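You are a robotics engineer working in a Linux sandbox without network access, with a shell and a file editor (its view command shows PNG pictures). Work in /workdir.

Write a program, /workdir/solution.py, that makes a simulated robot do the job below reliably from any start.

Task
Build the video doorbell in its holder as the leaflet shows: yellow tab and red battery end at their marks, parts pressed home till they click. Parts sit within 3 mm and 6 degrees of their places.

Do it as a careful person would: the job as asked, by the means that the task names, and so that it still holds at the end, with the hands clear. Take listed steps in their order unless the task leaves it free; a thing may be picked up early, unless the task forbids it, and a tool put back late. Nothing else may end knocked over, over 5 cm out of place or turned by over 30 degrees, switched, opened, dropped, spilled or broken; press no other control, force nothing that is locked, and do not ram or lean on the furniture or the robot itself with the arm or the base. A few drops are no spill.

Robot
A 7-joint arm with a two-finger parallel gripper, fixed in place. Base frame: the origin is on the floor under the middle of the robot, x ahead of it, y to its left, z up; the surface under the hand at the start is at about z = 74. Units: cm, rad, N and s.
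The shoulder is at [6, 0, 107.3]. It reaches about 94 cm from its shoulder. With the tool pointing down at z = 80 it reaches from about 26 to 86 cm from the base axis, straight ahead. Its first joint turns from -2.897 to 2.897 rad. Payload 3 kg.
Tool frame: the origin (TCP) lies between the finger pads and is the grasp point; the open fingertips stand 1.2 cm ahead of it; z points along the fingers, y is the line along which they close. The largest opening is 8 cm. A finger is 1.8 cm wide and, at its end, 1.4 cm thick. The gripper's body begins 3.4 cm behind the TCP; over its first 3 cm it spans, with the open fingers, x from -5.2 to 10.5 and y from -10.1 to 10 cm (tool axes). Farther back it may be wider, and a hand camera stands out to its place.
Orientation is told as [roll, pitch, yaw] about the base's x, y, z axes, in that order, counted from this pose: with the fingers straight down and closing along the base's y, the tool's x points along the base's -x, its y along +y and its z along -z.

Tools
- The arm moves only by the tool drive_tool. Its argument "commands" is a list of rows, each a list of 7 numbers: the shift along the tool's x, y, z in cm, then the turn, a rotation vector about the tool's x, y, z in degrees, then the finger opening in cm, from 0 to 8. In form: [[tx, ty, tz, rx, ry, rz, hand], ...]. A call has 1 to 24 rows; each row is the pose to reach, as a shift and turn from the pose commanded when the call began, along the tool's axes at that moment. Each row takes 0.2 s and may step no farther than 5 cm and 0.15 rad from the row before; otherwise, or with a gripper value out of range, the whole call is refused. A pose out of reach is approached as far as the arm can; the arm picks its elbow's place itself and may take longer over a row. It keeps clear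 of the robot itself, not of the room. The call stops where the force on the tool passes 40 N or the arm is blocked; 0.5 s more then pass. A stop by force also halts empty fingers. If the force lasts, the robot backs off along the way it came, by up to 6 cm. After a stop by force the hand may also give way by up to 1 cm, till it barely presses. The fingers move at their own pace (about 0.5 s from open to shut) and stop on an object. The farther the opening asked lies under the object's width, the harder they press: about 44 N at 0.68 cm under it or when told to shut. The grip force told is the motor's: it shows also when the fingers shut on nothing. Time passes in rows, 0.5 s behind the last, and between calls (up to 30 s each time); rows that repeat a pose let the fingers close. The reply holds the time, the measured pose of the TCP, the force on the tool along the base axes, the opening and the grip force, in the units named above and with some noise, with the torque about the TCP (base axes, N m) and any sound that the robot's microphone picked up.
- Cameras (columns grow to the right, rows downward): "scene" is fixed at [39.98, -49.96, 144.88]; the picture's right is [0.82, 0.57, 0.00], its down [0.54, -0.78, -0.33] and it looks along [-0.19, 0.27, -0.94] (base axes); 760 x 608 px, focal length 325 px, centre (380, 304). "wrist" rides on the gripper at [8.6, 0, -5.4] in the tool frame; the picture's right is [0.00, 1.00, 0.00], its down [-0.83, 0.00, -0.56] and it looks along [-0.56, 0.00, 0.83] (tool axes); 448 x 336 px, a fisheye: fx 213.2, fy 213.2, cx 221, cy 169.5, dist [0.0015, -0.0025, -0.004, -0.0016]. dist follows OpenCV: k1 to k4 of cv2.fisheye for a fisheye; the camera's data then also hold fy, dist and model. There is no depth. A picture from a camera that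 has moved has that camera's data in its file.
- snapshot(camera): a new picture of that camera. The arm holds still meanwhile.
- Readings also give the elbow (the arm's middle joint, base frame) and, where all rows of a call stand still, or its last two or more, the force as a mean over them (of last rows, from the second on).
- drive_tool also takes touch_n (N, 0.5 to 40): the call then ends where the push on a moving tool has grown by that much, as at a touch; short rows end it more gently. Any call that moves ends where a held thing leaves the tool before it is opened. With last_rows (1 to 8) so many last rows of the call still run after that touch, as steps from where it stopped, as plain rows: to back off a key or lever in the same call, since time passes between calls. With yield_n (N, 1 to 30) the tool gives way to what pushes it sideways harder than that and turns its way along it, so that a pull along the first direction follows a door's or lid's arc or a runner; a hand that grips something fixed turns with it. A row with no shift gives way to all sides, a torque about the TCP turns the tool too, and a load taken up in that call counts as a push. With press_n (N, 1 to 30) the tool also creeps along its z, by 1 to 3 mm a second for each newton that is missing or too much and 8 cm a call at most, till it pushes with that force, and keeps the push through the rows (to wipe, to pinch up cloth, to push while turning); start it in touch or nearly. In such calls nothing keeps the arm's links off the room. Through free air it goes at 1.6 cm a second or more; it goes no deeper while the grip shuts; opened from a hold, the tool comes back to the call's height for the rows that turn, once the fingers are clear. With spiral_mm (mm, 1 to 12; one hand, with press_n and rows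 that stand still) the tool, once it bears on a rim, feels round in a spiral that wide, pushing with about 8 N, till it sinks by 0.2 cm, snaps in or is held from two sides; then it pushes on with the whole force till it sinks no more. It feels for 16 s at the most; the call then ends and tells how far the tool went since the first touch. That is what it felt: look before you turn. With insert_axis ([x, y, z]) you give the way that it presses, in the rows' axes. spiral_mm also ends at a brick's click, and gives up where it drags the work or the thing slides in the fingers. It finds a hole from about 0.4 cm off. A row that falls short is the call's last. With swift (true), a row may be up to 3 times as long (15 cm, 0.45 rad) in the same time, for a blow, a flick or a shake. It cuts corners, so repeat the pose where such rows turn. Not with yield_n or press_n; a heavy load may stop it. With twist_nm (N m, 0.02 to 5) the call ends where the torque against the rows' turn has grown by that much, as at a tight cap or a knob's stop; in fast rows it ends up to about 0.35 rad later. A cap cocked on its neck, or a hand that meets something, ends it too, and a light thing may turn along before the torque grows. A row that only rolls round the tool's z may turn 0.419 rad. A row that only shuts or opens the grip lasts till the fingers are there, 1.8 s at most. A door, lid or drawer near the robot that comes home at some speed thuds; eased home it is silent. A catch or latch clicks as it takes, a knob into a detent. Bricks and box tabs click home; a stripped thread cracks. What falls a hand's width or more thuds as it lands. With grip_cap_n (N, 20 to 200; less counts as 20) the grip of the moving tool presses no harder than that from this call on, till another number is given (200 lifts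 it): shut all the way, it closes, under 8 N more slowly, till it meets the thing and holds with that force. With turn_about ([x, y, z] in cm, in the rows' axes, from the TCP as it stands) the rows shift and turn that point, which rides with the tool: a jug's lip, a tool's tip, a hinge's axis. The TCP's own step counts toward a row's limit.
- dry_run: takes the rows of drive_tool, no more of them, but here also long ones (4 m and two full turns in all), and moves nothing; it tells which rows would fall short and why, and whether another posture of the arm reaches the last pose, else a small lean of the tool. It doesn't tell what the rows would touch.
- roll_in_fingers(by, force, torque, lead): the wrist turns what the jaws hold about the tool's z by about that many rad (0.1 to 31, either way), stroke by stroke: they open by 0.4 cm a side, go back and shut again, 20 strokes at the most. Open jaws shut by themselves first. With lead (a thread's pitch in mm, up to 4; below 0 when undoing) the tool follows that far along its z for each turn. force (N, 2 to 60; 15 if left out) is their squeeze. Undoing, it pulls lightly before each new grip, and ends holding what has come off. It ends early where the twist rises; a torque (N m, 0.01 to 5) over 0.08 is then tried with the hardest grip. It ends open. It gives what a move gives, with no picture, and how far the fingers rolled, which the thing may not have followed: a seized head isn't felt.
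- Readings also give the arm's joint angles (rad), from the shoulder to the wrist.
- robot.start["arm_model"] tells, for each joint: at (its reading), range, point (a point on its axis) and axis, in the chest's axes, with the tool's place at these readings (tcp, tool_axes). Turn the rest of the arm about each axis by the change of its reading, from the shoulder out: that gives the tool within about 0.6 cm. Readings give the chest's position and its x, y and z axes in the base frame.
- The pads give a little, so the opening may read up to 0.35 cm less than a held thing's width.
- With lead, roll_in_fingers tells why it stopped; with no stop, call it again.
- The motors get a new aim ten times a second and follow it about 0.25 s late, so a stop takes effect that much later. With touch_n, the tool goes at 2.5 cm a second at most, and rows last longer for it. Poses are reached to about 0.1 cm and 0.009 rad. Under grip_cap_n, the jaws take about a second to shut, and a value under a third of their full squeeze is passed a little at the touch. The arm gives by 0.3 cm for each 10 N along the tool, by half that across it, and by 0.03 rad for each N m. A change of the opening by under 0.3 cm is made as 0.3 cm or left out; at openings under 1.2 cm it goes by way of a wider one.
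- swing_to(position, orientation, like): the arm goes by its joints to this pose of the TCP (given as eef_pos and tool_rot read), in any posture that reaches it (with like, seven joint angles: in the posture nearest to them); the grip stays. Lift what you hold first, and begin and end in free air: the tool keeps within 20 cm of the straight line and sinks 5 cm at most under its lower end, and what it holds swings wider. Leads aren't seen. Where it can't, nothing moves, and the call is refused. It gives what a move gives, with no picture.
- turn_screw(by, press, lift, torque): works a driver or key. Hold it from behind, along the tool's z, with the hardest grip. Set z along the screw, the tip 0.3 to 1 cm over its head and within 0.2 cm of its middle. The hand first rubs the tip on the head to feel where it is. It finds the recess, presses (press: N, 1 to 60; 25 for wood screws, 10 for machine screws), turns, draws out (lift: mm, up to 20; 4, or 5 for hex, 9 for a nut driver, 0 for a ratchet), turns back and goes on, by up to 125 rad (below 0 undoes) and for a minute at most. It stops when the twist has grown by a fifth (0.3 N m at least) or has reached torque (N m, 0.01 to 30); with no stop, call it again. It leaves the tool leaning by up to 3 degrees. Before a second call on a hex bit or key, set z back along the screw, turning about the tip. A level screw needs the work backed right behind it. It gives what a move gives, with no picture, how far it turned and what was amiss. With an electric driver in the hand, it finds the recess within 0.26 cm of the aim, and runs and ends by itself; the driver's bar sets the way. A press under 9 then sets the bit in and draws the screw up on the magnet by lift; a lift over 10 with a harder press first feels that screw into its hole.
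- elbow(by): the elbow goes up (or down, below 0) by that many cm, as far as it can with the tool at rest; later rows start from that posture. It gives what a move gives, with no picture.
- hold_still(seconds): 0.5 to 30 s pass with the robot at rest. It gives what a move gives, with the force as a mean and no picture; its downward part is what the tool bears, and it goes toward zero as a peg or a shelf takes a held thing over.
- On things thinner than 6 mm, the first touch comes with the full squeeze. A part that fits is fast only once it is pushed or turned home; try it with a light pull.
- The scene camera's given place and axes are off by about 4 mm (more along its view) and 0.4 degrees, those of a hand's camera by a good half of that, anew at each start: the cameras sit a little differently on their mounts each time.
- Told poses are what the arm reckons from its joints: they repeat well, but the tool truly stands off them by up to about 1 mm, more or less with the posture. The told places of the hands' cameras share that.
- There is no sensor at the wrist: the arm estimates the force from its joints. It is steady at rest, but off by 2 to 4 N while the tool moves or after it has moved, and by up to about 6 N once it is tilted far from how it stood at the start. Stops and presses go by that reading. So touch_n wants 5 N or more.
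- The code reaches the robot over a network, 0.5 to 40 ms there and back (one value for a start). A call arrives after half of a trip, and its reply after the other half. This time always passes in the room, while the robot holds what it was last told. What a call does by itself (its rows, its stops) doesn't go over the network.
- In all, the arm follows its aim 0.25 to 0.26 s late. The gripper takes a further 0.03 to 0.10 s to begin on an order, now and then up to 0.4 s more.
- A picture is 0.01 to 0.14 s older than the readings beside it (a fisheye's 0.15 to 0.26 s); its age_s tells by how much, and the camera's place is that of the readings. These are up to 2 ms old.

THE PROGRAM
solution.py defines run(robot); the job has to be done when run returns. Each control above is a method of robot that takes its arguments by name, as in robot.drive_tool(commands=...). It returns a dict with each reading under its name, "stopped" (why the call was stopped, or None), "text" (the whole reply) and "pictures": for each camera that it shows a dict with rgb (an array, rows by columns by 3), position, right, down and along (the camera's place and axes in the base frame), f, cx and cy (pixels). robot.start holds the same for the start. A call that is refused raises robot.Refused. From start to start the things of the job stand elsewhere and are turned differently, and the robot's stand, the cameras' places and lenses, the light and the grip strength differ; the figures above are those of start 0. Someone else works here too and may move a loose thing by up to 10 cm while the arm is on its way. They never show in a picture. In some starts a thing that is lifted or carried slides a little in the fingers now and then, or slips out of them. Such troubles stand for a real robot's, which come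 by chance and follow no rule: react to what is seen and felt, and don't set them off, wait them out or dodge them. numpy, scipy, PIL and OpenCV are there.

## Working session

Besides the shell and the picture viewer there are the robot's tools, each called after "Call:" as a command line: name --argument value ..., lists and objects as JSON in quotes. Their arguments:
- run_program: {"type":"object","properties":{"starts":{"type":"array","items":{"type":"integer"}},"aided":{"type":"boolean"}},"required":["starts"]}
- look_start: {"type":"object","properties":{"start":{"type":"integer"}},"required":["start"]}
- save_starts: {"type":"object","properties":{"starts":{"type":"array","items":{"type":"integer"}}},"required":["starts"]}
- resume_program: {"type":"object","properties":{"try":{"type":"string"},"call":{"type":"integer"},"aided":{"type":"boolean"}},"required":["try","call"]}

Start 0 reads:
time: 0.0
eef_pos: [2.92, -45.68, 104.94]
tool_rot: [0.0, 0.0, 0.0]
force: [0.0, 0.0, 0.0]
wrist_torque: [0.0, 0.0, 0.0]
opening: 7.99
grasp_force: 0.0
joint angles: [-1.6, -0.243, -0.037, 2.398, -0.01, 0.986, -1.63]
elbow: [5.71, -0.42, 140.02]
chest position: [0.0, -0.0, 107.3]
chest axes: [[1.0, 0.0, 0.0], [0.0, 1.0, 0.0], [0.0, 0.0, 1.0]]
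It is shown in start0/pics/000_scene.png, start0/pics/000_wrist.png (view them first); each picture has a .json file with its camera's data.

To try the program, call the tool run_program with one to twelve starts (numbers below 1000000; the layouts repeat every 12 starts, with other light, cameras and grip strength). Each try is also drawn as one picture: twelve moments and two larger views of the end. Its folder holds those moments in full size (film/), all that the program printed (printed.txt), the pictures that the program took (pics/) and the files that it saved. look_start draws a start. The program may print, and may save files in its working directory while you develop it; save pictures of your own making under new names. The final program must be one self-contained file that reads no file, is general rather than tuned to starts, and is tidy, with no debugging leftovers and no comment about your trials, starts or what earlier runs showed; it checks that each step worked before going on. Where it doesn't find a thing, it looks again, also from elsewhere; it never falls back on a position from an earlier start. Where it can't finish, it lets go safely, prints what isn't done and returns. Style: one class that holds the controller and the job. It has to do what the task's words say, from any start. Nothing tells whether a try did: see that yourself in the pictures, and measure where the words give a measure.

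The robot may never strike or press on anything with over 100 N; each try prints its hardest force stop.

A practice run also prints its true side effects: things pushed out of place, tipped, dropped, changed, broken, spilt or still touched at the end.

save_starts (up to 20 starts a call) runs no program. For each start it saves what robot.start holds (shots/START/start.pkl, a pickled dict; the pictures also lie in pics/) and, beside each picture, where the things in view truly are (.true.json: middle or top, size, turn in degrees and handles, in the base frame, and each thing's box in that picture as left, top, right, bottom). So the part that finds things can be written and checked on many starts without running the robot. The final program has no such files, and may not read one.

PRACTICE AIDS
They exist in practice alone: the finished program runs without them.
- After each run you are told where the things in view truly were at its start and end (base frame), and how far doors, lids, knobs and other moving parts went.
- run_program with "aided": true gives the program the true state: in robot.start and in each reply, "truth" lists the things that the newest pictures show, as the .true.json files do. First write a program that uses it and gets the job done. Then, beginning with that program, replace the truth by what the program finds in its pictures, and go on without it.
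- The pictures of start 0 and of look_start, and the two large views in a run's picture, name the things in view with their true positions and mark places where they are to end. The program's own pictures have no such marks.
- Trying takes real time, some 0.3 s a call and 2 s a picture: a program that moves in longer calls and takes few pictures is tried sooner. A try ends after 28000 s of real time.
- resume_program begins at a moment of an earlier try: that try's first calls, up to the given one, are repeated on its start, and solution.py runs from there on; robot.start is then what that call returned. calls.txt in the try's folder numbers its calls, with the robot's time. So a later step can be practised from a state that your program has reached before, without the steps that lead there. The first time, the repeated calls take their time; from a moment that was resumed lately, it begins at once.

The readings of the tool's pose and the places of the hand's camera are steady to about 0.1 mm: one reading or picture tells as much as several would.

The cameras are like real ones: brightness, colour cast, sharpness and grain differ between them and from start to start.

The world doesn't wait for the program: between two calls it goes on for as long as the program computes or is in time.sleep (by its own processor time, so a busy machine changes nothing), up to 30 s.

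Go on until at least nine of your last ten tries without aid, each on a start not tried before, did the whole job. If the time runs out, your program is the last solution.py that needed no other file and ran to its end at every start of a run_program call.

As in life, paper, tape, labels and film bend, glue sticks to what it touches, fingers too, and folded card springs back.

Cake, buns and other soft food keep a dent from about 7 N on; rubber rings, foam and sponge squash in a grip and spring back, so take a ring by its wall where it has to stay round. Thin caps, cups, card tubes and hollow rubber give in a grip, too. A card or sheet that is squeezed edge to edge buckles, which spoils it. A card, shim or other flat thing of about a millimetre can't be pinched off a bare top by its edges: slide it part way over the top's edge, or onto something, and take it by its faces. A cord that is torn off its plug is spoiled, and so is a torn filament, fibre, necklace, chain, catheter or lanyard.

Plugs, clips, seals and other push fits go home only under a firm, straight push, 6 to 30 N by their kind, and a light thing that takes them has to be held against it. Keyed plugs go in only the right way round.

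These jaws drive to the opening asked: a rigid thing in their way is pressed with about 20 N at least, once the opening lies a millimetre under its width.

```bash
cd /workdir; ls -laR . | head -50; cat start0/pics/*.json
```

```text
.:
total 16
drwxr-xr-x  4 agent agent 4096 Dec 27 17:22 .
drwxr-xr-x 22 root  root  4096 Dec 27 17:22 ..
drwxr-xr-x  2 agent agent 4096 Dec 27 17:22 pics
drwxr-xr-x  3 agent agent 4096 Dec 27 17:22 start0

./pics:
total 8
drwxr-xr-x 2 agent agent 4096 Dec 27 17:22 .
drwxr-xr-x 4 agent agent 4096 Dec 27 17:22 ..

./start0:
total 12
drwxr-xr-x 3 agent agent 4096 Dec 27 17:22 .
drwxr-xr-x 4 agent agent 4096 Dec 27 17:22 ..
drwxr-xr-x 2 agent agent 4096 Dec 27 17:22 pics

./start0/pics:
total 768
drwxr-xr-x 2 agent agent   4096 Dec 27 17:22 .
drwxr-xr-x 3 agent agent   4096 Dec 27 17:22 ..
-rw-r--r-- 1 agent agent    195 Jan  1  1970 000_scene.json
-rw-r--r-- 1 agent agent 551049 Jan  1  1970 000_scene.png
-rw-r--r-- 1 agent agent    266 Jan  1  1970 000_wrist.json
-rw-r--r-- 1 agent agent 215275 Jan  1  1970 000_wrist.png
{"position": [39.98, -49.96, 144.88], "right": [0.8209, 0.571, 0.0], "down": [0.5394, -0.7754, -0.3284], "along": [-0.1875, 0.2696, -0.9446], "f": 324.6, "cx": 380.0, "cy": 304.0, "age_s": 0.054}{"position": [-5.6, -45.61, 110.36], "right": [0.0007, 1.0, 0.002], "down": [0.8265, -0.0017, 0.563], "along": [0.563, 0.0013, -0.8265], "f": 213.2, "cx": 221.0, "cy": 169.5, "fy": 213.2, "dist": [0.0015, -0.0025, -0.004, -0.0016], "model": "fisheye", "age_s": 0.17}
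```

View /workdir/start0/pics/000_scene.png

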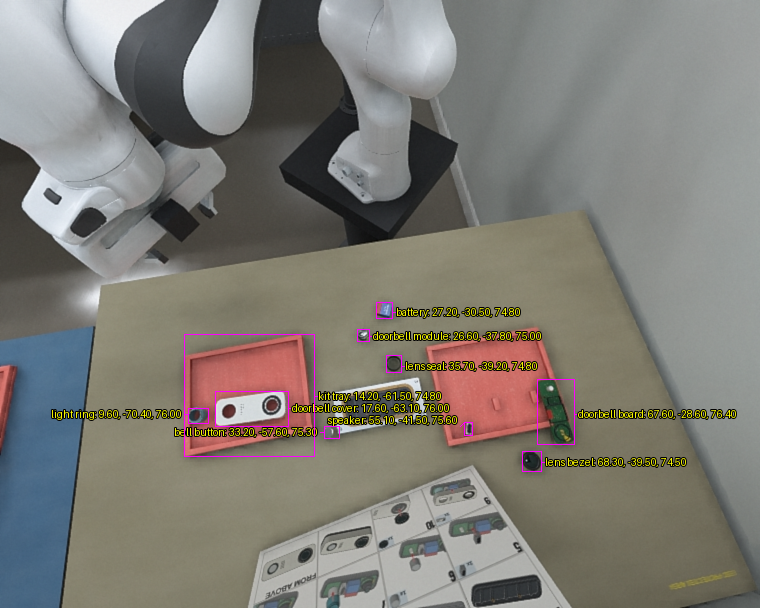

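View /workdir/start0/pics/000_wrist.png

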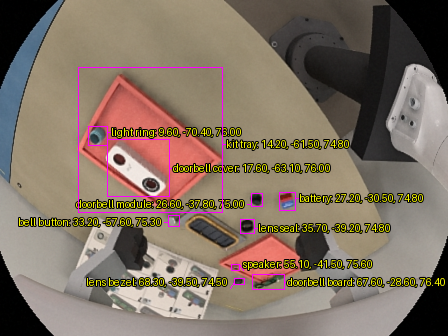

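Call:
save_starts --starts '[0,1,2,3,4,5,6,7,8,9,10,11]'

```text
shots/0: start.pkl, pics/000_scene.true.json, pics/000_wrist.true.json
shots/1: start.pkl, pics/000_scene.true.json, pics/000_wrist.true.json
shots/2: start.pkl, pics/000_scene.true.json, pics/000_wrist.true.json
shots/3: start.pkl, pics/000_scene.true.json, pics/000_wrist.true.json
shots/4: start.pkl, pics/000_scene.true.json, pics/000_wrist.true.json
shots/5: start.pkl, pics/000_scene.true.json, pics/000_wrist.true.json
shots/6: start.pkl, pics/000_scene.true.json, pics/000_wrist.true.json
shots/7: start.pkl, pics/000_scene.true.json, pics/000_wrist.true.json
shots/8: start.pkl, pics/000_scene.true.json, pics/000_wrist.true.json
shots/9: start.pkl, pics/000_scene.true.json, pics/000_wrist.true.json
shots/10: start.pkl, pics/000_scene.true.json, pics/000_wrist.true.json
shots/11: start.pkl, pics/000_scene.true.json, pics/000_wrist.true.json
```

```bash
cd /workdir; ls -R shots | head -40; nproc; free -g; python3 -c "import cv2, scipy, numpy, sys; print(cv2.__version__, scipy.__version__, numpy.__version__, sys.version)"; pip list 2>/dev/null
```

```text
shots:
0
1
10
11
2
3
4
5
6
7
8
9

shots/0:
pics
start.pkl

shots/0/pics:
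000_scene.json
000_scene.png
000_scene.true.json
000_wrist.json
000_wrist.png
000_wrist.true.json

shots/1:
pics
start.pkl

shots/1/pics:
000_scene.json
000_scene.png
000_scene.true.json
000_wrist.json
000_wrist.png
000_wrist.true.json

shots/10:
pics
2
               total        used        free      shared  buff/cache   available
Mem:               3           0           3           0           0           3
Swap:              0           0           0
4.12.0 1.16.1 2.3.5 3.13.15 (main, Aug  5 2026, 12:25:43) [GCC 15.3.0]
```

```bash
cd /workdir; cat shots/0/pics/000_scene.true.json; echo; cat shots/0/pics/000_wrist.true.json; echo; python3 -c "
import pickle
d=pickle.load(open('shots/0/start.pkl','rb'))
for k,v in d.items():
    if k=='pictures':
        for c,p in v.items(): print(c,{a:(b if a!='rgb' else b.shape) for a,b in p.items()})
    else: print(k,v)
"
```

```text
{"time_s": 0.0, "things": [{"name": "doorbell board", "centre": [67.6, -28.6, 76.4], "size": [12.2, 3.8, 1.4], "yaw": 134.0, "tilt": 0, "foot_top_z": [75.7, 77.1], "box": [537, 379, 574, 444]}, {"name": "speaker", "centre": [55.1, -41.5, 75.6], "size": [1.1, 2.3, 1.6], "yaw": -153.0, "tilt": 0, "foot_top_z": [74.8, 76.4], "box": [464, 422, 472, 435]}, {"name": "light ring", "centre": [9.6, -70.4, 76.0], "size": [2.9, 2.9, 2.4], "yaw": -91.0, "tilt": 0, "foot_top_z": [74.8, 77.2], "box": [188, 408, 208, 423]}, {"name": "lens seal", "centre": [35.7, -39.2, 74.8], "size": [3.2, 3.2, 1.7], "yaw": 79.0, "tilt": 0, "foot_top_z": [74.0, 75.7], "box": [386, 355, 401, 372]}, {"name": "doorbell module", "centre": [26.6, -37.8, 75.0], "size": [2.5, 2.5, 2.0], "yaw": 155.0, "tilt": 0, "foot_top_z": [74.0, 76.0], "box": [357, 329, 369, 341]}, {"name": "battery", "centre": [27.2, -30.5, 74.8], "size": [2.9, 3.2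, 1.7], "yaw": 112.0, "tilt": 0, "foot_top_z": [74.0, 75.7], "box": [376, 302, 392, 318]}, {"name": "bell button", "centre": [33.2, -57.6, 75.3], "size": [2.2, 2.2, 1.9], "yaw": -71.0, "tilt": 28, "foot_top_z": [73.8, 76.8], "box": [324, 426, 339, 438]}, {"name": "doorbell cover", "centre": [17.6, -63.1, 76.0], "size": [13.6, 5.0, 2.4], "yaw": -137.0, "tilt": 0, "foot_top_z": [74.8, 77.2], "box": [215, 391, 288, 426]}, {"name": "lens bezel", "centre": [68.3, -39.5, 74.5], "size": [3.4, 3.4, 1.1], "yaw": -95.0, "tilt": 0, "foot_top_z": [74.0, 75.1], "box": [522, 451, 541, 471]}, {"name": "kit tray", "centre": [14.2, -61.5, 74.8], "size": [25.0, 20.0, 1.7], "yaw": -134.0, "tilt": 0, "foot_top_z": [74.0, 75.7], "box": [184, 334, 314, 456]}]}
{"time_s": 0.0, "things": [{"name": "doorbell board", "centre": [67.6, -28.6, 76.4], "size": [12.2, 3.8, 1.4], "yaw": 134.0, "tilt": 0, "foot_top_z": [75.7, 77.1], "box": [252, 274, 284, 289]}, {"name": "speaker", "centre": [55.1, -41.5, 75.6], "size": [1.1, 2.3, 1.6], "yaw": -153.0, "tilt": 0, "foot_top_z": [74.8, 76.4], "box": [231, 264, 239, 270]}, {"name": "light ring", "centre": [9.6, -70.4, 76.0], "size": [2.9, 2.9, 2.4], "yaw": -91.0, "tilt": 0, "foot_top_z": [74.8, 77.2], "box": [88, 126, 107, 145]}, {"name": "lens seal", "centre": [35.7, -39.2, 74.8], "size": [3.2, 3.2, 1.7], "yaw": 79.0, "tilt": 0, "foot_top_z": [74.0, 75.7], "box": [240, 219, 254, 233]}, {"name": "doorbell module", "centre": [26.6, -37.8, 75.0], "size": [2.5, 2.5, 2.0], "yaw": 155.0, "tilt": 0, "foot_top_z": [74.0, 76.0], "box": [251, 193, 262, 206]}, {"name": "battery", "centre": [27.2, -30.5, 74.8], "size": [2.9, 3.2, 1.7], "yaw": 112.0, "tilt": 0, "foot_top_z": [74.0, 75.7], "box": [279, 192, 295, 210]}, {"name": "bell button", "centre": [33.2, -57.6, 75.3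], "size": [2.2, 2.2, 1.9], "yaw": -71.0, "tilt": 28, "foot_top_z": [73.8, 76.8], "box": [168, 215, 179, 226]}, {"name": "doorbell cover", "centre": [17.6, -63.1, 76.0], "size": [13.6, 5.0, 2.4], "yaw": -137.0, "tilt": 0, "foot_top_z": [74.8, 77.2], "box": [107, 139, 169, 196]}, {"name": "lens bezel", "centre": [68.3, -39.5, 74.5], "size": [3.4, 3.4, 1.1], "yaw": -95.0, "tilt": 0, "foot_top_z": [74.0, 75.1], "box": [234, 278, 244, 284]}, {"name": "kit tray", "centre": [14.2, -61.5, 74.8], "size": [25.0, 20.0, 1.7], "yaw": -134.0, "tilt": 0, "foot_top_z": [74.0, 75.7], "box": [78, 67, 222, 212]}]}
stopped None
text time: 0.0
eef_pos: [2.92, -45.68, 104.94]
tool_rot: [0.0, 0.0, 0.0]
force: [0.0, 0.0, 0.0]
wrist_torque: [0.0, 0.0, 0.0]
opening: 7.99
grasp_force: 0.0
joint angles: [-1.6, -0.243, -0.037, 2.398, -0.01, 0.986, -1.63]
elbow: [5.71, -0.42, 140.02]
chest position: [0.0, -0.0, 107.3]
chest axes: [[1.0, 0.0, 0.0], [0.0, 1.0, 0.0], [0.0, 0.0, 1.0]]
time 0.0
eef_pos [2.92, -45.68, 104.94]
tool_rot [0.0, 0.0, 0.0]
force [0.0, 0.0, 0.0]
wrist_torque [0.0, 0.0, 0.0]
opening 7.99
grasp_force 0.0
joint angles [-1.6, -0.243, -0.037, 2.398, -0.01, 0.986, -1.63]
elbow [5.71, -0.42, 140.02]
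chest position [0.0, -0.0, 107.3]
chest axes [[1.0, 0.0, 0.0], [0.0, 1.0, 0.0], [0.0, 0.0, 1.0]]
scene {'position': array([ 39.98, -49.96, 144.88]), 'right': array([0.8209, 0.571 , 0.    ]), 'down': array([ 0.5394, -0.7754, -0.3284]), 'along': array([-0.1875,  0.2696, -0.9446]), 'f': 324.6, 'cx': 380.0, 'cy': 304.0, 'age_s': 0.054, 'rgb': (608, 760, 3)}
wrist {'position': array([ -5.6 , -45.61, 110.36]), 'right': array([7.e-04, 1.e+00, 2.e-03]), 'down': array([ 0.8265, -0.0017,  0.563 ]), 'along': array([ 0.563 ,  0.0013, -0.8265]), 'f': 213.2, 'cx': 221.0, 'cy': 169.5, 'fy': 213.2, 'dist': array([ 0.0015, -0.0025, -0.004 , -0.0016]), 'model': 'fisheye', 'age_s': 0.17, 'rgb': (336, 448, 3)}
arm_model {'at': [-1.60029, -0.24278, -0.03665, 2.39826, -0.00995, 0.98611, -1.62996], 'range': [[-2.86234, 2.86234], [-1.72788, 1.72788], [-2.86234, 2.86234], [0.10472, 3.03687], [-2.86234, 2.86234], [-0.57596, 3.12414], [-3.64774, 2.07694]], 'point': [[6.0, 0.0, 0.0], [6.0, 0.0, 0.0], [6.22, 7.6, 30.67], [5.69, -0.39, 32.66], [3.43, -36.9, 18.34], [3.43, -36.9, 18.34], [2.91, -45.68, 7.64]], 'axis': [[0.0, 0.0, 1.0], [0.9996, -0.0296, 0.0], [0.0071, 0.2404, 0.9707], [0.9978, -0.0651, 0.0088], [-0.0494, -0.8324, -0.552], [0.9982, -0.0596, 0.0006], [0.0006, 0.0, -1.0]], 'slides': [False, False, False, False, False, False, False], 'tcp': [2.92, -45.68, -2.36], 'tool_axes': [[-1.0, 0.0004, -0.0006], [0.0004, 1.0, 0.0], [0.0006, 0.0, -1.0]]}
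```

View /workdir/shots/0/pics/000_scene.png

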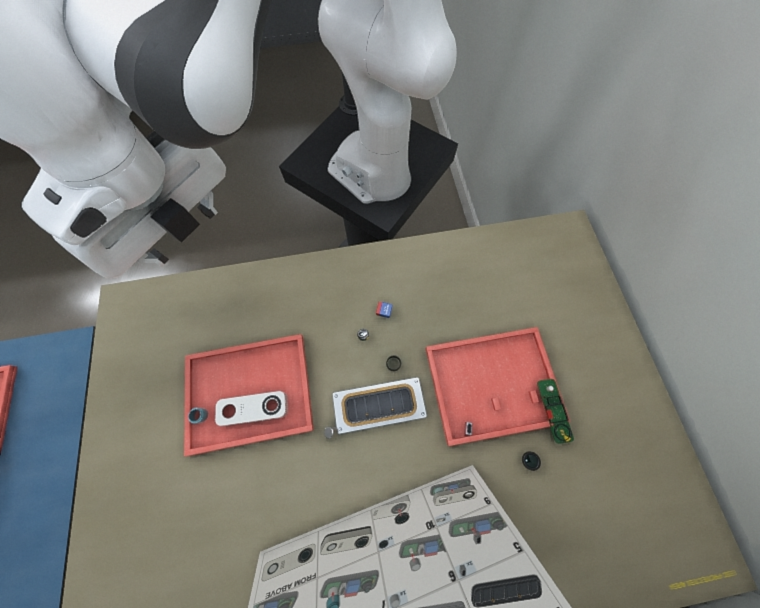

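```bash
cd /workdir; mkdir -p v; python3 -c "
import cv2, numpy as np
for g in range(3):
    ims=[cv2.imread(f'shots/{i}/pics/000_scene.png') for i in range(g*4,g*4+4)]
    cv2.imwrite(f'v/sc{g}.png',np.vstack([np.hstack(ims[:2]),np.hstack(ims[2:])]))
ims=[cv2.imread(f'shots/{i}/pics/000_wrist.png') for i in range(12)]
cv2.imwrite('v/wr.png',np.vstack([np.hstack(ims[i*4:i*4+4]) for i in range(3)]))
import json,pickle
for i in range(12):
    d=pickle.load(open(f'shots/{i}/start.pkl','rb'))
    print(i,d['eef_pos'],d['tool_rot'],d['chest position'],d['pictures']['scene']['position'],d['pictures']['scene']['along'],d['pictures']['scene']['f'],d['pictures']['wrist']['f'])
    for t in json.load(open(f'shots/{i}/pics/000_scene.true.json'))['things']:
        print('   ',t['name'],t['centre'],t['size'],t['yaw'],t['tilt'],t['foot_top_z'])
"
```

```text
0 [2.92, -45.68, 104.94] [0.0, 0.0, 0.0] [0.0, -0.0, 107.3] [ 39.98 -49.96 144.88] [-0.1875  0.2696 -0.9446] 324.6 213.2
    doorbell board [67.6, -28.6, 76.4] [12.2, 3.8, 1.4] 134.0 0 [75.7, 77.1]
    speaker [55.1, -41.5, 75.6] [1.1, 2.3, 1.6] -153.0 0 [74.8, 76.4]
    light ring [9.6, -70.4, 76.0] [2.9, 2.9, 2.4] -91.0 0 [74.8, 77.2]
    lens seal [35.7, -39.2, 74.8] [3.2, 3.2, 1.7] 79.0 0 [74.0, 75.7]
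    doorbell module [26.6, -37.8, 75.0] [2.5, 2.5, 2.0] 155.0 0 [74.0, 76.0]
    battery [27.2, -30.5, 74.8] [2.9, 3.2, 1.7] 112.0 0 [74.0, 75.7]
    bell button [33.2, -57.6, 75.3] [2.2, 2.2, 1.9] -71.0 28 [73.8, 76.8]
    doorbell cover [17.6, -63.1, 76.0] [13.6, 5.0, 2.4] -137.0 0 [74.8, 77.2]
    lens bezel [68.3, -39.5, 74.5] [3.4, 3.4, 1.1] -95.0 0 [74.0, 75.1]
    kit tray [14.2, -61.5, 74.8] [25.0, 20.0, 1.7] -134.0 0 [74.0, 75.7]
1 [40.17, -17.42, 107.36] [0.0, 0.0, 0.0] [-0.0, 0.01, 107.32] [ 40.   -64.89 128.95] [ 0.0131  0.9043 -0.4268] 293.2 213.2
    doorbell board [61.0, 21.8, 75.5] [12.2, 3.8, 1.4] 67.0 0 [74.8, 76.2]
    speaker [59.7, 31.2, 75.6] [1.1, 2.3, 1.6] -26.0 0 [74.8, 76.4]
    light ring [75.7, -21.5, 75.2] [2.9, 2.9, 2.4] -11.0 0 [74.0, 76.4]
    lens seal [57.7, -30.6, 75.6] [3.2, 3.2, 1.7] 38.0 0 [74.8, 76.5]
    doorbell module [48.3, -0.7, 75.0] [2.5, 2.5, 2.0] 48.0 0 [74.0, 76.0]
    battery [42.2, 27.6, 74.8] [2.9, 3.2, 1.7] -134.0 0 [74.0, 75.7]
    bell button [39.5, -6.3, 74.9] [2.2, 2.2, 1.9] 95.0 0 [74.0, 75.9]
    doorbell cover [64.4, -25.3, 76.0] [13.6, 5.0, 2.4] -93.0 0 [74.8, 77.2]
    lens bezel [63.0, 14.9, 75.3] [3.4, 3.4, 1.1] -104.0 0 [74.8, 75.9]
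    kit tray [60.8, -26.5, 74.8] [25.0, 20.0, 1.7] -90.0 0 [74.0, 75.7]
    doorbell shell [60.8, -2.0, 75.4] [13.6, 5.0, 1.3] -90.0 0 [74.8, 76.1]
2 [45.19, -2.11, 102.33] [0.0, 0.0, 0.0] [-0.01, -0.02, 107.32] [  5.06 -49.92 128.92] [ 0.4575  0.6376 -0.6198] 342.1 213.2
    doorbell board [60.7, 27.6, 74.7] [12.2, 3.8, 1.4] 6.0 0 [74.0, 75.4]
    speaker [76.4, -3.0, 74.8] [1.1, 2.3, 1.6] -131.0 0 [74.0, 75.6]
    light ring [68.4, -25.0, 75.2] [2.9, 2.9, 2.4] 160.0 0 [74.0, 76.4]
    lens seal [75.5, -8.2, 74.8] [3.2, 3.2, 1.7] -121.0 0 [74.0, 75.7]
    doorbell module [77.7, -20.0, 75.0] [2.5, 2.5, 2.0] -106.0 0 [74.0, 76.0]
    battery [51.8, 10.4, 74.8] [2.9, 3.2, 1.7] -19.0 0 [74.0, 75.7]
    bell button [57.8, -41.7, 75.7] [2.2, 2.2, 1.9] 152.0 0 [74.8, 76.7]
    doorbell cover [54.1, -12.7, 75.2] [13.6, 5.0, 2.4] 113.0 0 [74.0, 76.4]
    lens bezel [38.6, 9.7, 74.5] [3.4, 3.4, 1.1] -150.0 0 [74.0, 75.1]
    doorbell shell [65.8, -12.0, 75.4] [13.6, 5.0, 1.3] -90.0 0 [74.8, 76.1]
    kit tray [65.8, 12.5, 74.8] [25.0, 20.0, 1.7] -90.0 0 [74.0, 75.7]
    kit tray [52.5, -36.1, 74.8] [25.0, 20.0, 1.7] -98.0 0 [74.0, 75.7]
3 [38.64, 12.66, 103.88] [0.0, 0.002, -0.001] [-0.0, -0.01, 107.3] [  5.04  64.93 128.9 ] [ 0.2862 -0.5398 -0.7916] 254.8 213.2
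    doorbell board [19.9, 70.0, 76.0] [12.2, 3.8, 1.4] -141.0 5 [74.8, 77.2]
    speaker [38.7, 76.5, 74.8] [1.1, 2.3, 1.6] 131.0 0 [74.0, 75.6]
    light ring [68.2, 20.6, 76.0] [2.9, 2.9, 2.4] -154.0 0 [74.8, 77.2]
    lens seal [43.3, 35.9, 74.8] [3.2, 3.2, 1.7] 38.0 0 [74.0, 75.7]
    doorbell module [37.2, 41.5, 75.0] [2.5, 2.5, 2.0] 138.0 0 [74.0, 76.0]
    battery [55.9, 60.8, 74.8] [2.9, 3.2, 1.7] -66.0 0 [74.0, 75.7]
    bell button [34.0, 44.7, 74.9] [2.2, 2.2, 1.9] -133.0 0 [74.0, 75.9]
    doorbell cover [68.5, 32.5, 76.0] [13.6, 5.0, 2.4] -68.0 0 [74.8, 77.2]
    lens bezel [17.3, 40.0, 74.5] [3.4, 3.4, 1.1] -162.0 0 [74.0, 75.1]
    kit tray [65.8, 29.9, 74.8] [25.0, 20.0, 1.7] -65.0 0 [74.0, 75.7]
4 [40.58, 2.89, 101.4] [0.0, 0.0, 0.0] [-0.02, -0.01, 107.31] [  5.04 -49.89 128.95] [ 0.3441  0.85   -0.3988] 305.3 213.2
    doorbell board [72.8, 50.5, 76.4] [12.2, 3.8, 1.4] 174.0 0 [75.7, 77.1]
    speaker [62.2, 18.7, 74.8] [1.1, 2.3, 1.6] -48.0 0 [74.0, 75.6]
    light ring [84.7, -17.1, 75.2] [2.9, 2.9, 2.4] -129.0 0 [74.0, 76.4]
    lens seal [47.7, -20.3, 74.8] [3.2, 3.2, 1.7] -66.0 0 [74.0, 75.7]
    doorbell module [82.8, 13.4, 75.0] [2.5, 2.5, 2.0] 44.0 0 [74.0, 76.0]
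    battery [65.0, 34.9, 75.6] [2.9, 3.2, 1.7] -96.0 0 [74.8, 76.5]
    bell button [79.6, 18.0, 74.9] [2.2, 2.2, 1.9] 9.0 0 [74.0, 75.9]
    doorbell cover [74.2, -11.8, 76.0] [13.6, 5.0, 2.4] -93.0 0 [74.8, 77.2]
    lens bezel [60.3, 23.6, 74.5] [3.4, 3.4, 1.1] 168.0 0 [74.0, 75.1]
    doorbell shell [70.8, 13.0, 75.4] [13.6, 5.0, 1.3] -90.0 0 [74.8, 76.1]
    kit tray [70.5, -13.0, 74.8] [25.0, 20.0, 1.7] -90.0 0 [74.0, 75.7]
5 [46.91, -11.85, 105.15] [0.0, -0.001, 0.0] [-0.0, 0.01, 107.31] [  5.08 -49.95 144.92] [ 0.6402  0.4393 -0.6302] 376.4 213.2
    doorbell board [68.5, 9.4, 76.4] [12.2, 3.8, 1.4] -96.0 0 [75.7, 77.1]
    speaker [45.8, 25.9, 74.8] [1.1, 2.3, 1.6] 47.0 0 [74.0, 75.6]
    light ring [36.0, -31.0, 75.2] [2.9, 2.9, 2.4] 8.0 0 [74.0, 76.4]
    lens seal [42.8, -26.4, 74.8] [3.2, 3.2, 1.7] 163.0 0 [74.0, 75.7]
    doorbell module [48.3, -10.1, 75.0] [2.5, 2.5, 2.0] 129.0 0 [74.0, 76.0]
    battery [59.7, 30.6, 75.6] [2.9, 3.2, 1.7] 6.0 0 [74.8, 76.5]
    bell button [46.7, -4.2, 74.9] [2.2, 2.2, 1.9] -20.0 0 [74.0, 75.9]
    doorbell cover [65.4, -31.8, 76.0] [13.6, 5.0, 2.4] -95.0 0 [74.8, 77.2]
    lens bezel [60.0, 21.6, 75.3] [3.4, 3.4, 1.1] 5.0 0 [74.8, 75.9]
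    doorbell shell [60.8, -7.0, 75.4] [13.6, 5.0, 1.3] -90.0 0 [74.8, 76.1]
    kit tray [61.8, -32.9, 74.8] [25.0, 20.0, 1.7] -92.0 0 [74.0, 75.7]
6 [53.04, -1.03, 107.27] [0.0, 0.0, 0.0] [-0.0, -0.02, 107.3] [ 22.    64.94 144.89] [ 0.0019 -0.5492 -0.8357] 267.7 213.2
    doorbell board [49.6, 53.0, 75.2] [12.2, 3.8, 1.4] -13.0 6 [74.0, 76.4]
    speaker [22.1, 47.5, 74.8] [1.1, 2.3, 1.6] 33.0 0 [74.0, 75.6]
    light ring [64.9, 3.6, 75.2] [2.9, 2.9, 2.4] 142.0 0 [74.0, 76.4]
    lens seal [61.4, 49.0, 74.8] [3.2, 3.2, 1.7] -149.0 0 [74.0, 75.7]
    doorbell module [34.3, 63.2, 75.8] [2.5, 2.5, 2.0] 162.0 0 [74.8, 76.8]
    battery [21.1, 70.1, 75.6] [2.9, 3.2, 1.7] 67.0 0 [74.8, 76.5]
    bell button [74.5, 25.4, 75.7] [2.2, 2.2, 1.9] 150.0 0 [74.8, 76.7]
    doorbell cover [63.7, 23.0, 76.0] [13.6, 5.0, 2.4] 120.0 0 [74.8, 77.2]
    lens bezel [40.7, 35.7, 74.5] [3.4, 3.4, 1.1] 140.0 0 [74.0, 75.1]
    kit tray [63.7, 27.5, 74.8] [25.0, 20.0, 1.7] -48.0 0 [74.0, 75.7]
7 [47.45, 10.17, 101.95] [0.0, 0.0, 0.0] [0.01, 0.01, 107.3] [ 22.    64.94 144.89] [-0.0311 -0.4862 -0.8733] 313.0 213.2
    doorbell board [21.8, 48.4, 76.4] [12.2, 3.8, 1.4] 81.0 0 [75.7, 77.1]
    speaker [49.7, 57.4, 74.8] [1.1, 2.3, 1.6] 119.0 0 [74.0, 75.6]
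    light ring [76.5, 20.6, 76.0] [2.9, 2.9, 2.4] 90.0 0 [74.8, 77.2]
    lens seal [36.5, 34.5, 74.8] [3.2, 3.2, 1.7] -52.0 0 [74.0, 75.7]
    doorbell module [53.6, 51.1, 75.0] [2.5, 2.5, 2.0] 57.0 0 [74.0, 76.0]
    battery [11.3, 65.4, 74.8] [2.9, 3.2, 1.7] 116.0 0 [74.0, 75.7]
    bell button [40.8, 39.7, 74.9] [2.2, 2.2, 1.9] -153.0 0 [74.0, 75.9]
    doorbell cover [61.3, 18.6, 76.0] [13.6, 5.0, 2.4] 156.0 0 [74.8, 77.2]
    lens bezel [41.3, 66.3, 74.5] [3.4, 3.4, 1.1] 179.0 0 [74.0, 75.1]
    kit tray [67.0, 22.7, 74.8] [25.0, 20.0, 1.7] -15.0 0 [74.0, 75.7]
    doorbell shell [47.9, 45.1, 75.4] [13.6, 5.0, 1.3] -45.0 0 [74.8, 76.1]
8 [45.33, -16.76, 103.16] [0.0, 0.0, 0.002] [0.01, 0.0, 107.3] [ 22.07 -49.94 128.91] [ 0.5178  0.5126 -0.685 ] 295.8 213.2
    doorbell board [59.4, 23.9, 76.0] [12.2, 3.8, 1.4] -9.0 5 [74.8, 77.3]
    speaker [49.5, 12.6, 74.8] [1.1, 2.3, 1.6] 143.0 0 [74.0, 75.6]
    light ring [47.4, -3.9, 75.2] [2.9, 2.9, 2.4] 117.0 0 [74.0, 76.4]
    lens seal [58.3, -45.3, 74.8] [3.2, 3.2, 1.7] -140.0 0 [74.0, 75.7]
    doorbell module [68.9, 2.4, 75.0] [2.5, 2.5, 2.0] 146.0 0 [74.0, 76.0]
    battery [66.9, 16.5, 75.6] [2.9, 3.2, 1.7] -102.0 0 [74.8, 76.5]
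    bell button [50.0, 1.3, 74.9] [2.2, 2.2, 1.9] 150.0 0 [74.0, 75.9]
    doorbell cover [58.4, -25.3, 76.0] [13.6, 5.0, 2.4] 154.0 0 [74.8, 77.2]
    lens bezel [48.7, 7.2, 74.5] [3.4, 3.4, 1.1] -21.0 0 [74.0, 75.1]
    kit tray [59.9, -25.4, 74.8] [25.0, 20.0, 1.7] -90.0 0 [74.0, 75.7]
    doorbell shell [60.8, -2.0, 75.4] [13.6, 5.0, 1.3] -90.0 0 [74.8, 76.1]
9 [46.55, -5.62, 108.43] [0.0, 0.0, 0.0] [-0.0, 0.0, 107.29] [  5.04 -49.92 144.91] [ 0.2603  0.6018 -0.7551] 367.0 213.2
    doorbell board [54.9, 21.2, 76.4] [12.2, 3.8, 1.4] -142.0 9 [74.8, 78.0]
    speaker [66.9, 34.5, 75.6] [1.1, 2.3, 1.6] 118.0 0 [74.8, 76.4]
    light ring [82.7, -19.3, 75.2] [2.9, 2.9, 2.4] -83.0 0 [74.0, 76.4]
    lens seal [51.0, -6.7, 74.8] [3.2, 3.2, 1.7] 133.0 0 [74.0, 75.7]
    doorbell module [49.8, 11.8, 75.0] [2.5, 2.5, 2.0] -129.0 0 [74.0, 76.0]
    battery [63.3, 40.2, 75.6] [2.9, 3.2, 1.7] -43.0 0 [74.8, 76.5]
    bell button [59.5, -7.3, 75.3] [2.2, 2.2, 1.9] -70.0 27 [73.8, 76.8]
    doorbell cover [54.6, -25.2, 76.0] [13.6, 5.0, 2.4] -38.0 0 [74.8, 77.2]
    lens bezel [72.0, 8.6, 74.5] [3.4, 3.4, 1.1] -177.0 0 [74.0, 75.1]
    doorbell shell [60.8, 3.0, 75.4] [13.6, 5.0, 1.3] -90.0 0 [74.8, 76.1]
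    kit tray [57.2, -24.3, 74.8] [25.0, 20.0, 1.7] -71.0 0 [74.0, 75.7]
10 [40.03, 9.23, 106.82] [0.0, -0.004, 0.0] [0.01, -0.0, 107.29] [  5.07  64.96 128.9 ] [ 0.5455 -0.3698 -0.7521] 266.5 213.2
    doorbell board [18.4, 55.1, 75.6] [12.2, 3.8, 1.4] 160.0 12 [73.9, 77.2]
    speaker [39.2, 51.1, 74.8] [1.1, 2.3, 1.6] 170.0 0 [74.0, 75.6]
    light ring [37.8, 41.7, 75.2] [2.9, 2.9, 2.4] -76.0 0 [74.0, 76.4]
    lens seal [46.8, 31.9, 74.8] [3.2, 3.2, 1.7] -21.0 0 [74.0, 75.7]
    doorbell module [51.8, 61.2, 75.0] [2.5, 2.5, 2.0] 158.0 0 [74.0, 76.0]
    battery [24.7, 82.9, 74.8] [2.9, 3.2, 1.7] 83.0 0 [74.0, 75.7]
    bell button [55.0, 47.0, 74.9] [2.2, 2.2, 1.9] -171.0 0 [74.0, 75.9]
    doorbell cover [69.9, 32.9, 76.0] [13.6, 5.0, 2.4] -48.0 0 [74.8, 77.2]
    lens bezel [31.3, 52.8, 75.3] [3.4, 3.4, 1.1] -8.0 0 [74.8, 75.9]
11 [44.89, 26.48, 108.31] [0.0, 0.0, 0.0] [-0.02, 0.0, 107.31] [ 39.96 -64.91 144.92] [-0.2952  0.7416 -0.6024] 313.7 213.2
    doorbell board [46.2, 33.7, 74.7] [12.2, 3.8, 1.4] 129.0 0 [74.0, 75.4]
    speaker [63.0, 47.4, 74.8] [1.1, 2.3, 1.6] 158.0 0 [74.0, 75.6]
    light ring [75.7, 27.0, 75.2] [2.9, 2.9, 2.4] -69.0 0 [74.0, 76.4]
    lens seal [64.6, 41.4, 74.8] [3.2, 3.2, 1.7] -33.0 0 [74.0, 75.7]
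    doorbell module [55.4, 52.1, 75.0] [2.5, 2.5, 2.0] -166.0 0 [74.0, 76.0]
    battery [33.7, 50.3, 75.6] [2.9, 3.2, 1.7] -55.0 0 [74.8, 76.5]
    bell button [56.1, 28.1, 74.9] [2.2, 2.2, 1.9] -119.0 0 [74.0, 75.9]
    doorbell cover [70.4, 20.6, 76.0] [13.6, 5.0, 2.4] 157.0 0 [74.8, 77.2]
    lens bezel [14.4, 49.6, 74.5] [3.4, 3.4, 1.1] 59.0 0 [74.0, 75.1]
    doorbell shell [51.5, 41.6, 75.4] [13.6, 5.0, 1.3] -45.0 0 [74.8, 76.1]
    kit tray [66.8, 19.3, 74.8] [25.0, 20.0, 1.7] -43.0 0 [74.0, 75.7]
```

View /workdir/v/sc0.png

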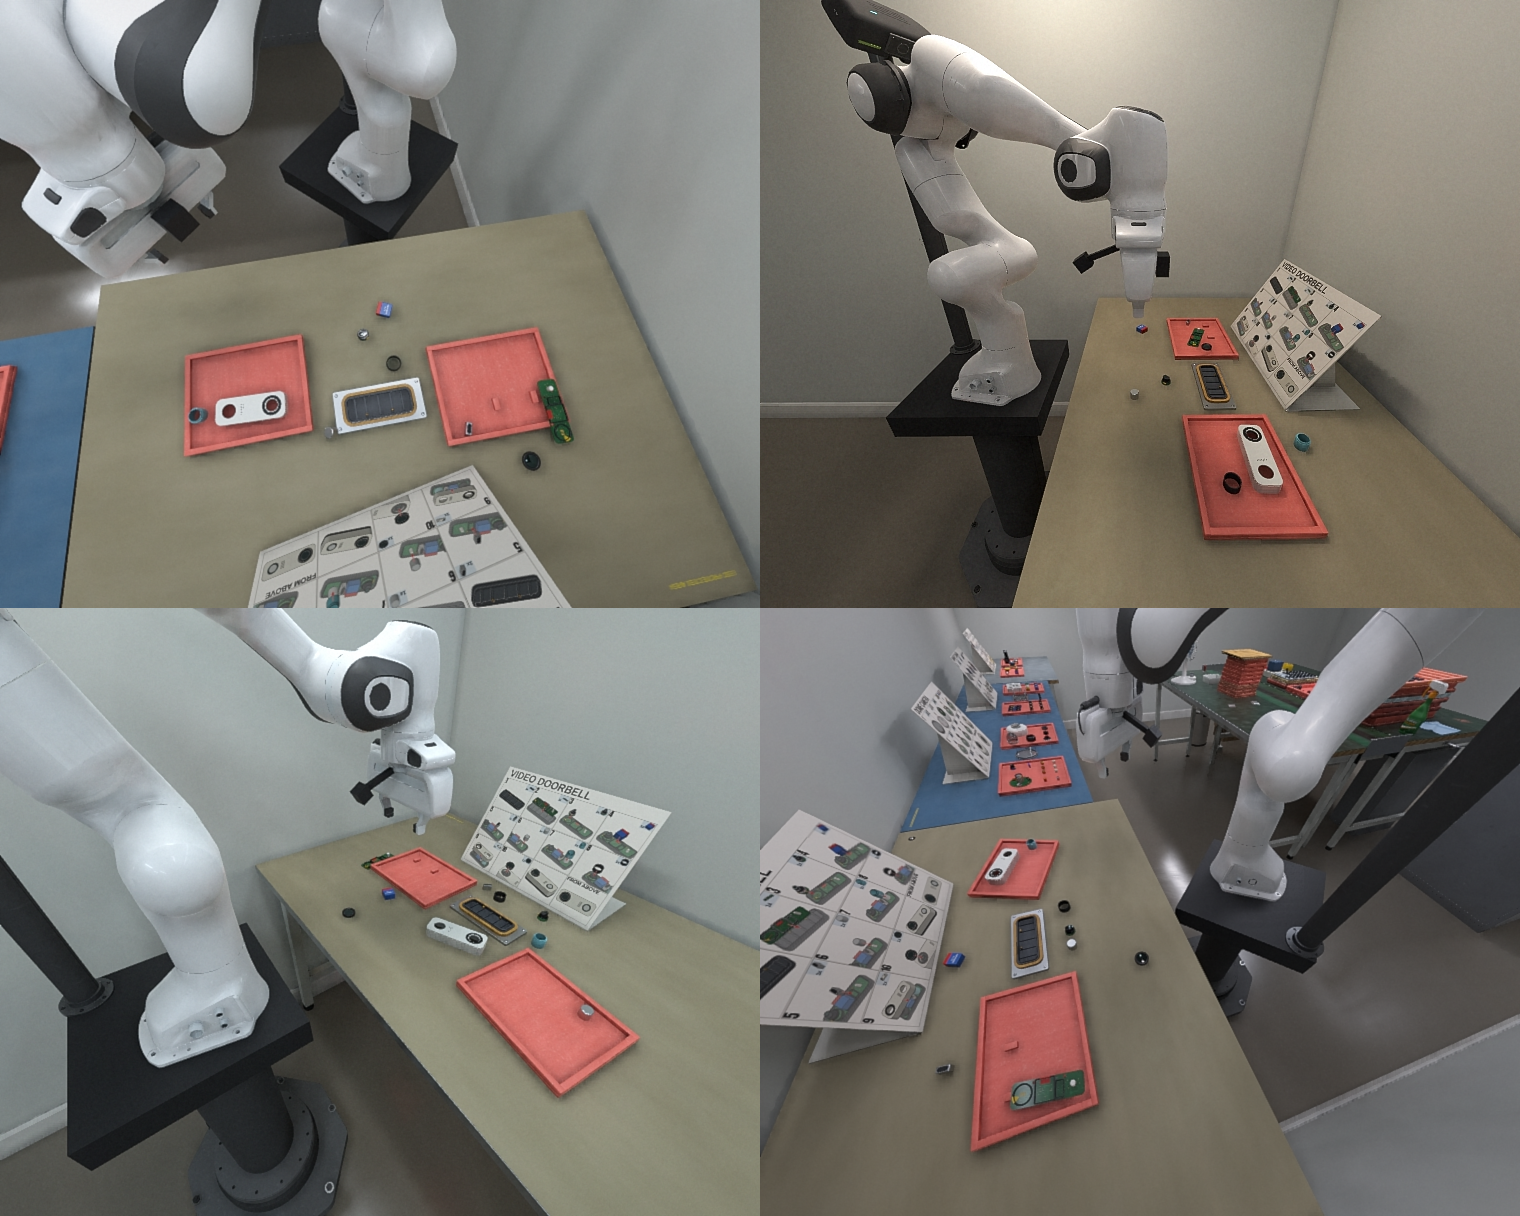

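View /workdir/v/sc1.png

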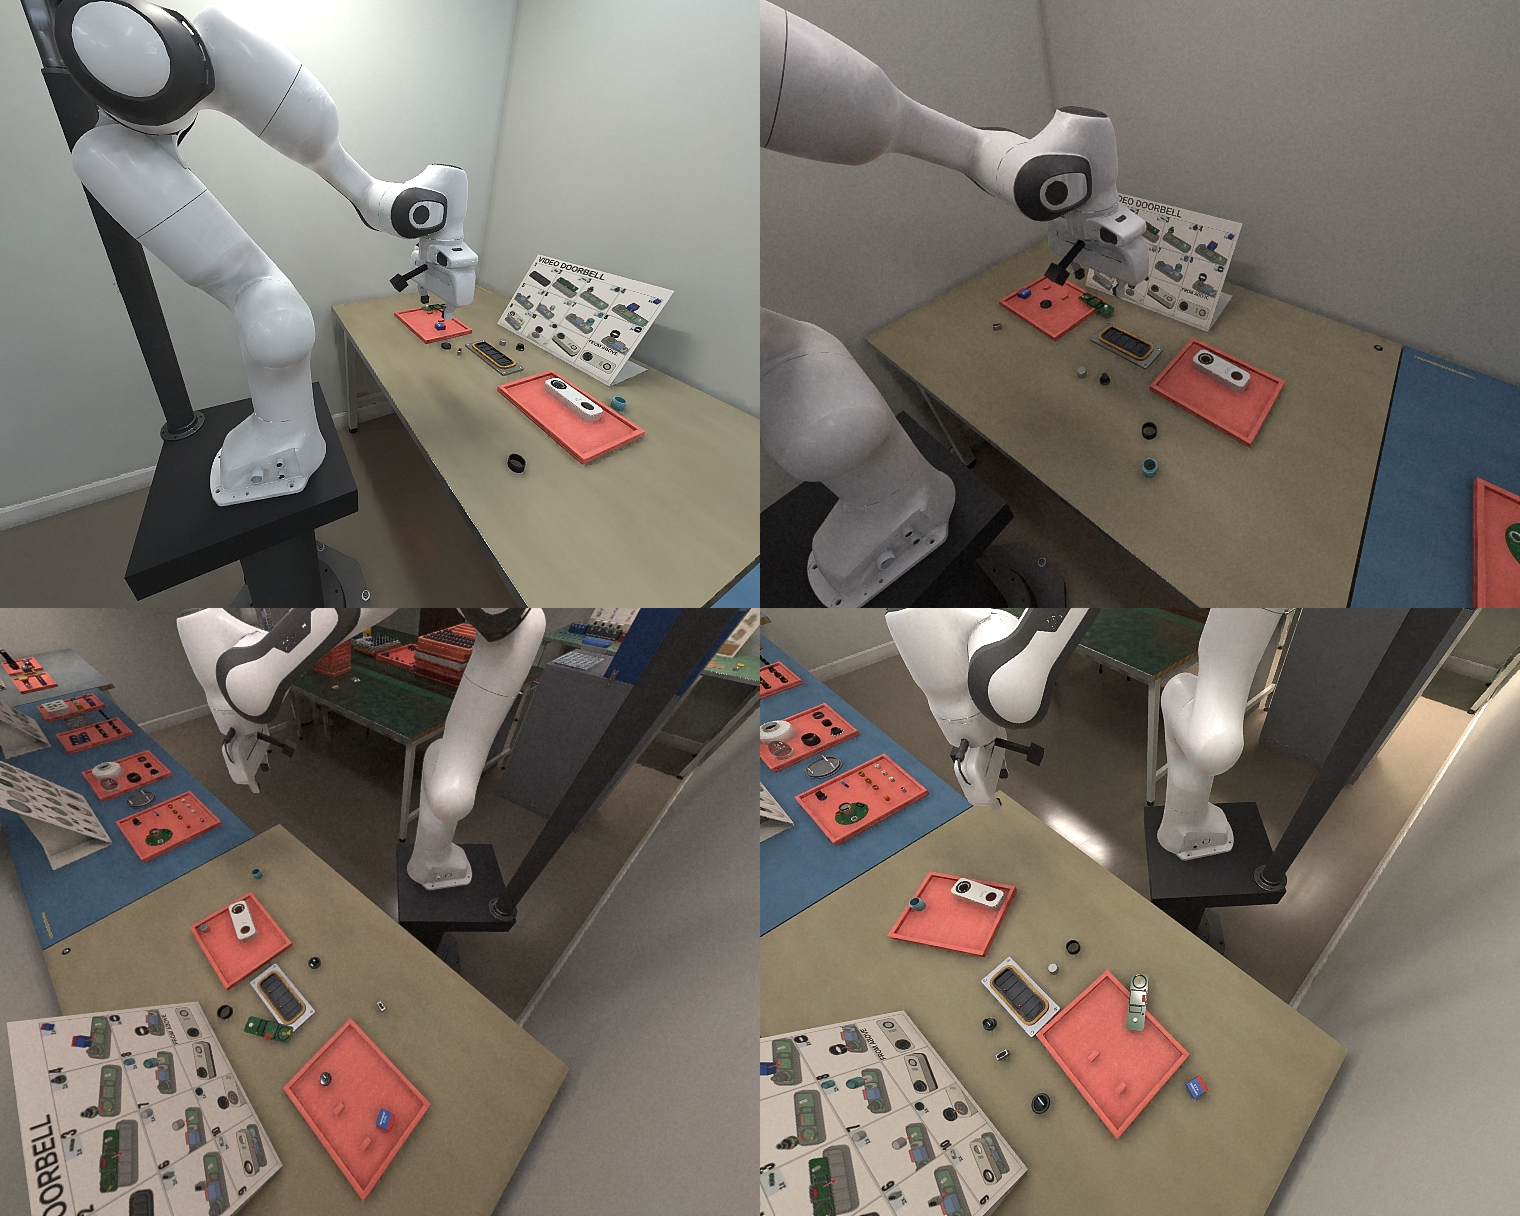

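View /workdir/v/sc2.png

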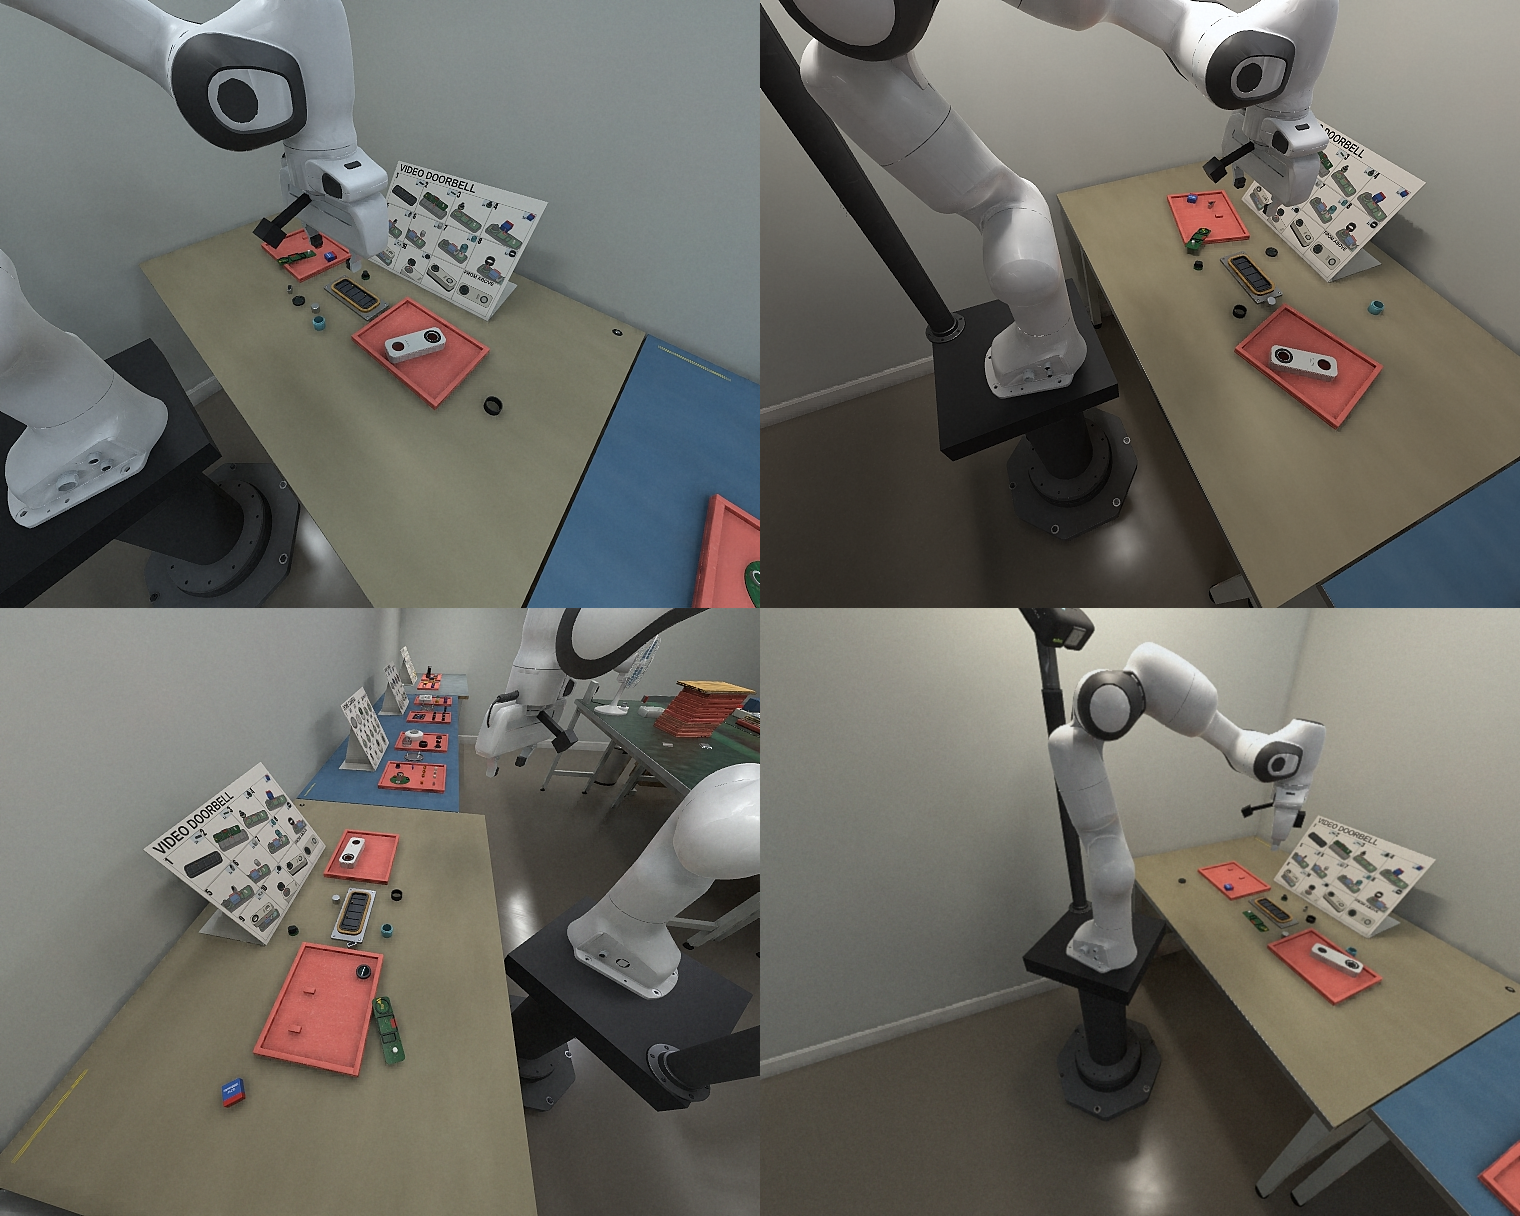

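```bash
cd /workdir; mkdir -p dev; cat > dev/base.py <<'EOF'
import numpy as np, cv2, pickle, json, time
from scipy.spatial.transform import Rotation as Rot
R0=np.diag([-1.,1,-1])
def Rtool(rpy): return Rot.from_euler('xyz',rpy).as_matrix()@R0
class Arm:
    def __init__(s,robot):
        s.r=robot; s.last=robot.start; s.sync(); s.hand=s.last['opening']; s.log=[]
    def sync(s):
        s.p=np.array(s.last['eef_pos'],float); s.R=Rtool(s.last['tool_rot'])
    def meas(s): return np.array(s.last['eef_pos'],float),Rtool(s.last['tool_rot'])
    def go(s,p=None,rpy=None,R=None,hand=None,step=4.,astep=.13,hold=0,v=False,**kw):
        p=s.p if p is None else np.array(p,float)
        if R is None: R=s.R if rpy is None else Rtool(rpy)
        if hand is not None: s.hand=hand
        while True:
            d=s.R.T@(p-s.p); w=Rot.from_matrix(s.R.T@R).as_rotvec()
            n=int(max(1,np.ceil(np.linalg.norm(d)/step),np.ceil(np.linalg.norm(w)/astep)))
            m=min(n,24-hold)
            rows=[list(d*k/n)+list(np.degrees(w*k/n))+[min(8,s.hand)] for k in range(1,m+1)]
            if m==n: rows+=[rows[-1]]*hold
            s.last=s.r.drive_tool(commands=[[float(x) for x in r] for r in rows],**kw)
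            if v: print(s.last['text'])
            if s.last['stopped']:
                print('stopped',s.last['stopped']); s.sync(); return s.last
            s.p=s.p+s.R@d*m/n; s.R=s.R@Rot.from_rotvec(w*m/n).as_matrix()
            if m==n: return s.last
    def snap(s,cam='wrist',name=None):
        r=s.r.snapshot(camera=cam)
        pic=r['pictures'][cam] if 'pictures' in r else r[cam]
        s.log.append(dict(name=name,cam=cam,pic=pic,read={k:v for k,v in r.items() if k not in('pictures','wrist','scene')}))
        return pic
    def save(s,fn='log.pkl'):
        pickle.dump(s.log,open(fn,'wb'))
EOF
cat > dev/e1.py <<'EOF'
def run(robot):
    import os; print(os.getcwd(), os.listdir('.'))
    a=Arm(robot)
    print(robot.start.keys()); print(robot.start.get('truth'))
    r=a.go([55,-2,105],[0,-0.35,0],v=True)
    print(r.keys(), r.get('pictures',{}).keys())
    a.snap(name='leaf'); print(a.log[-1]['read'])
    for z,x in ((103,73),(95,68),(88,64)):
        for y in (10,2,-6,-14):
            a.go([x,y,z],[0,-0.35,0]); a.snap(name='leaf')
    a.save()
EOF
cat dev/base.py dev/e1.py > solution.py
```

```text
(no output)
```

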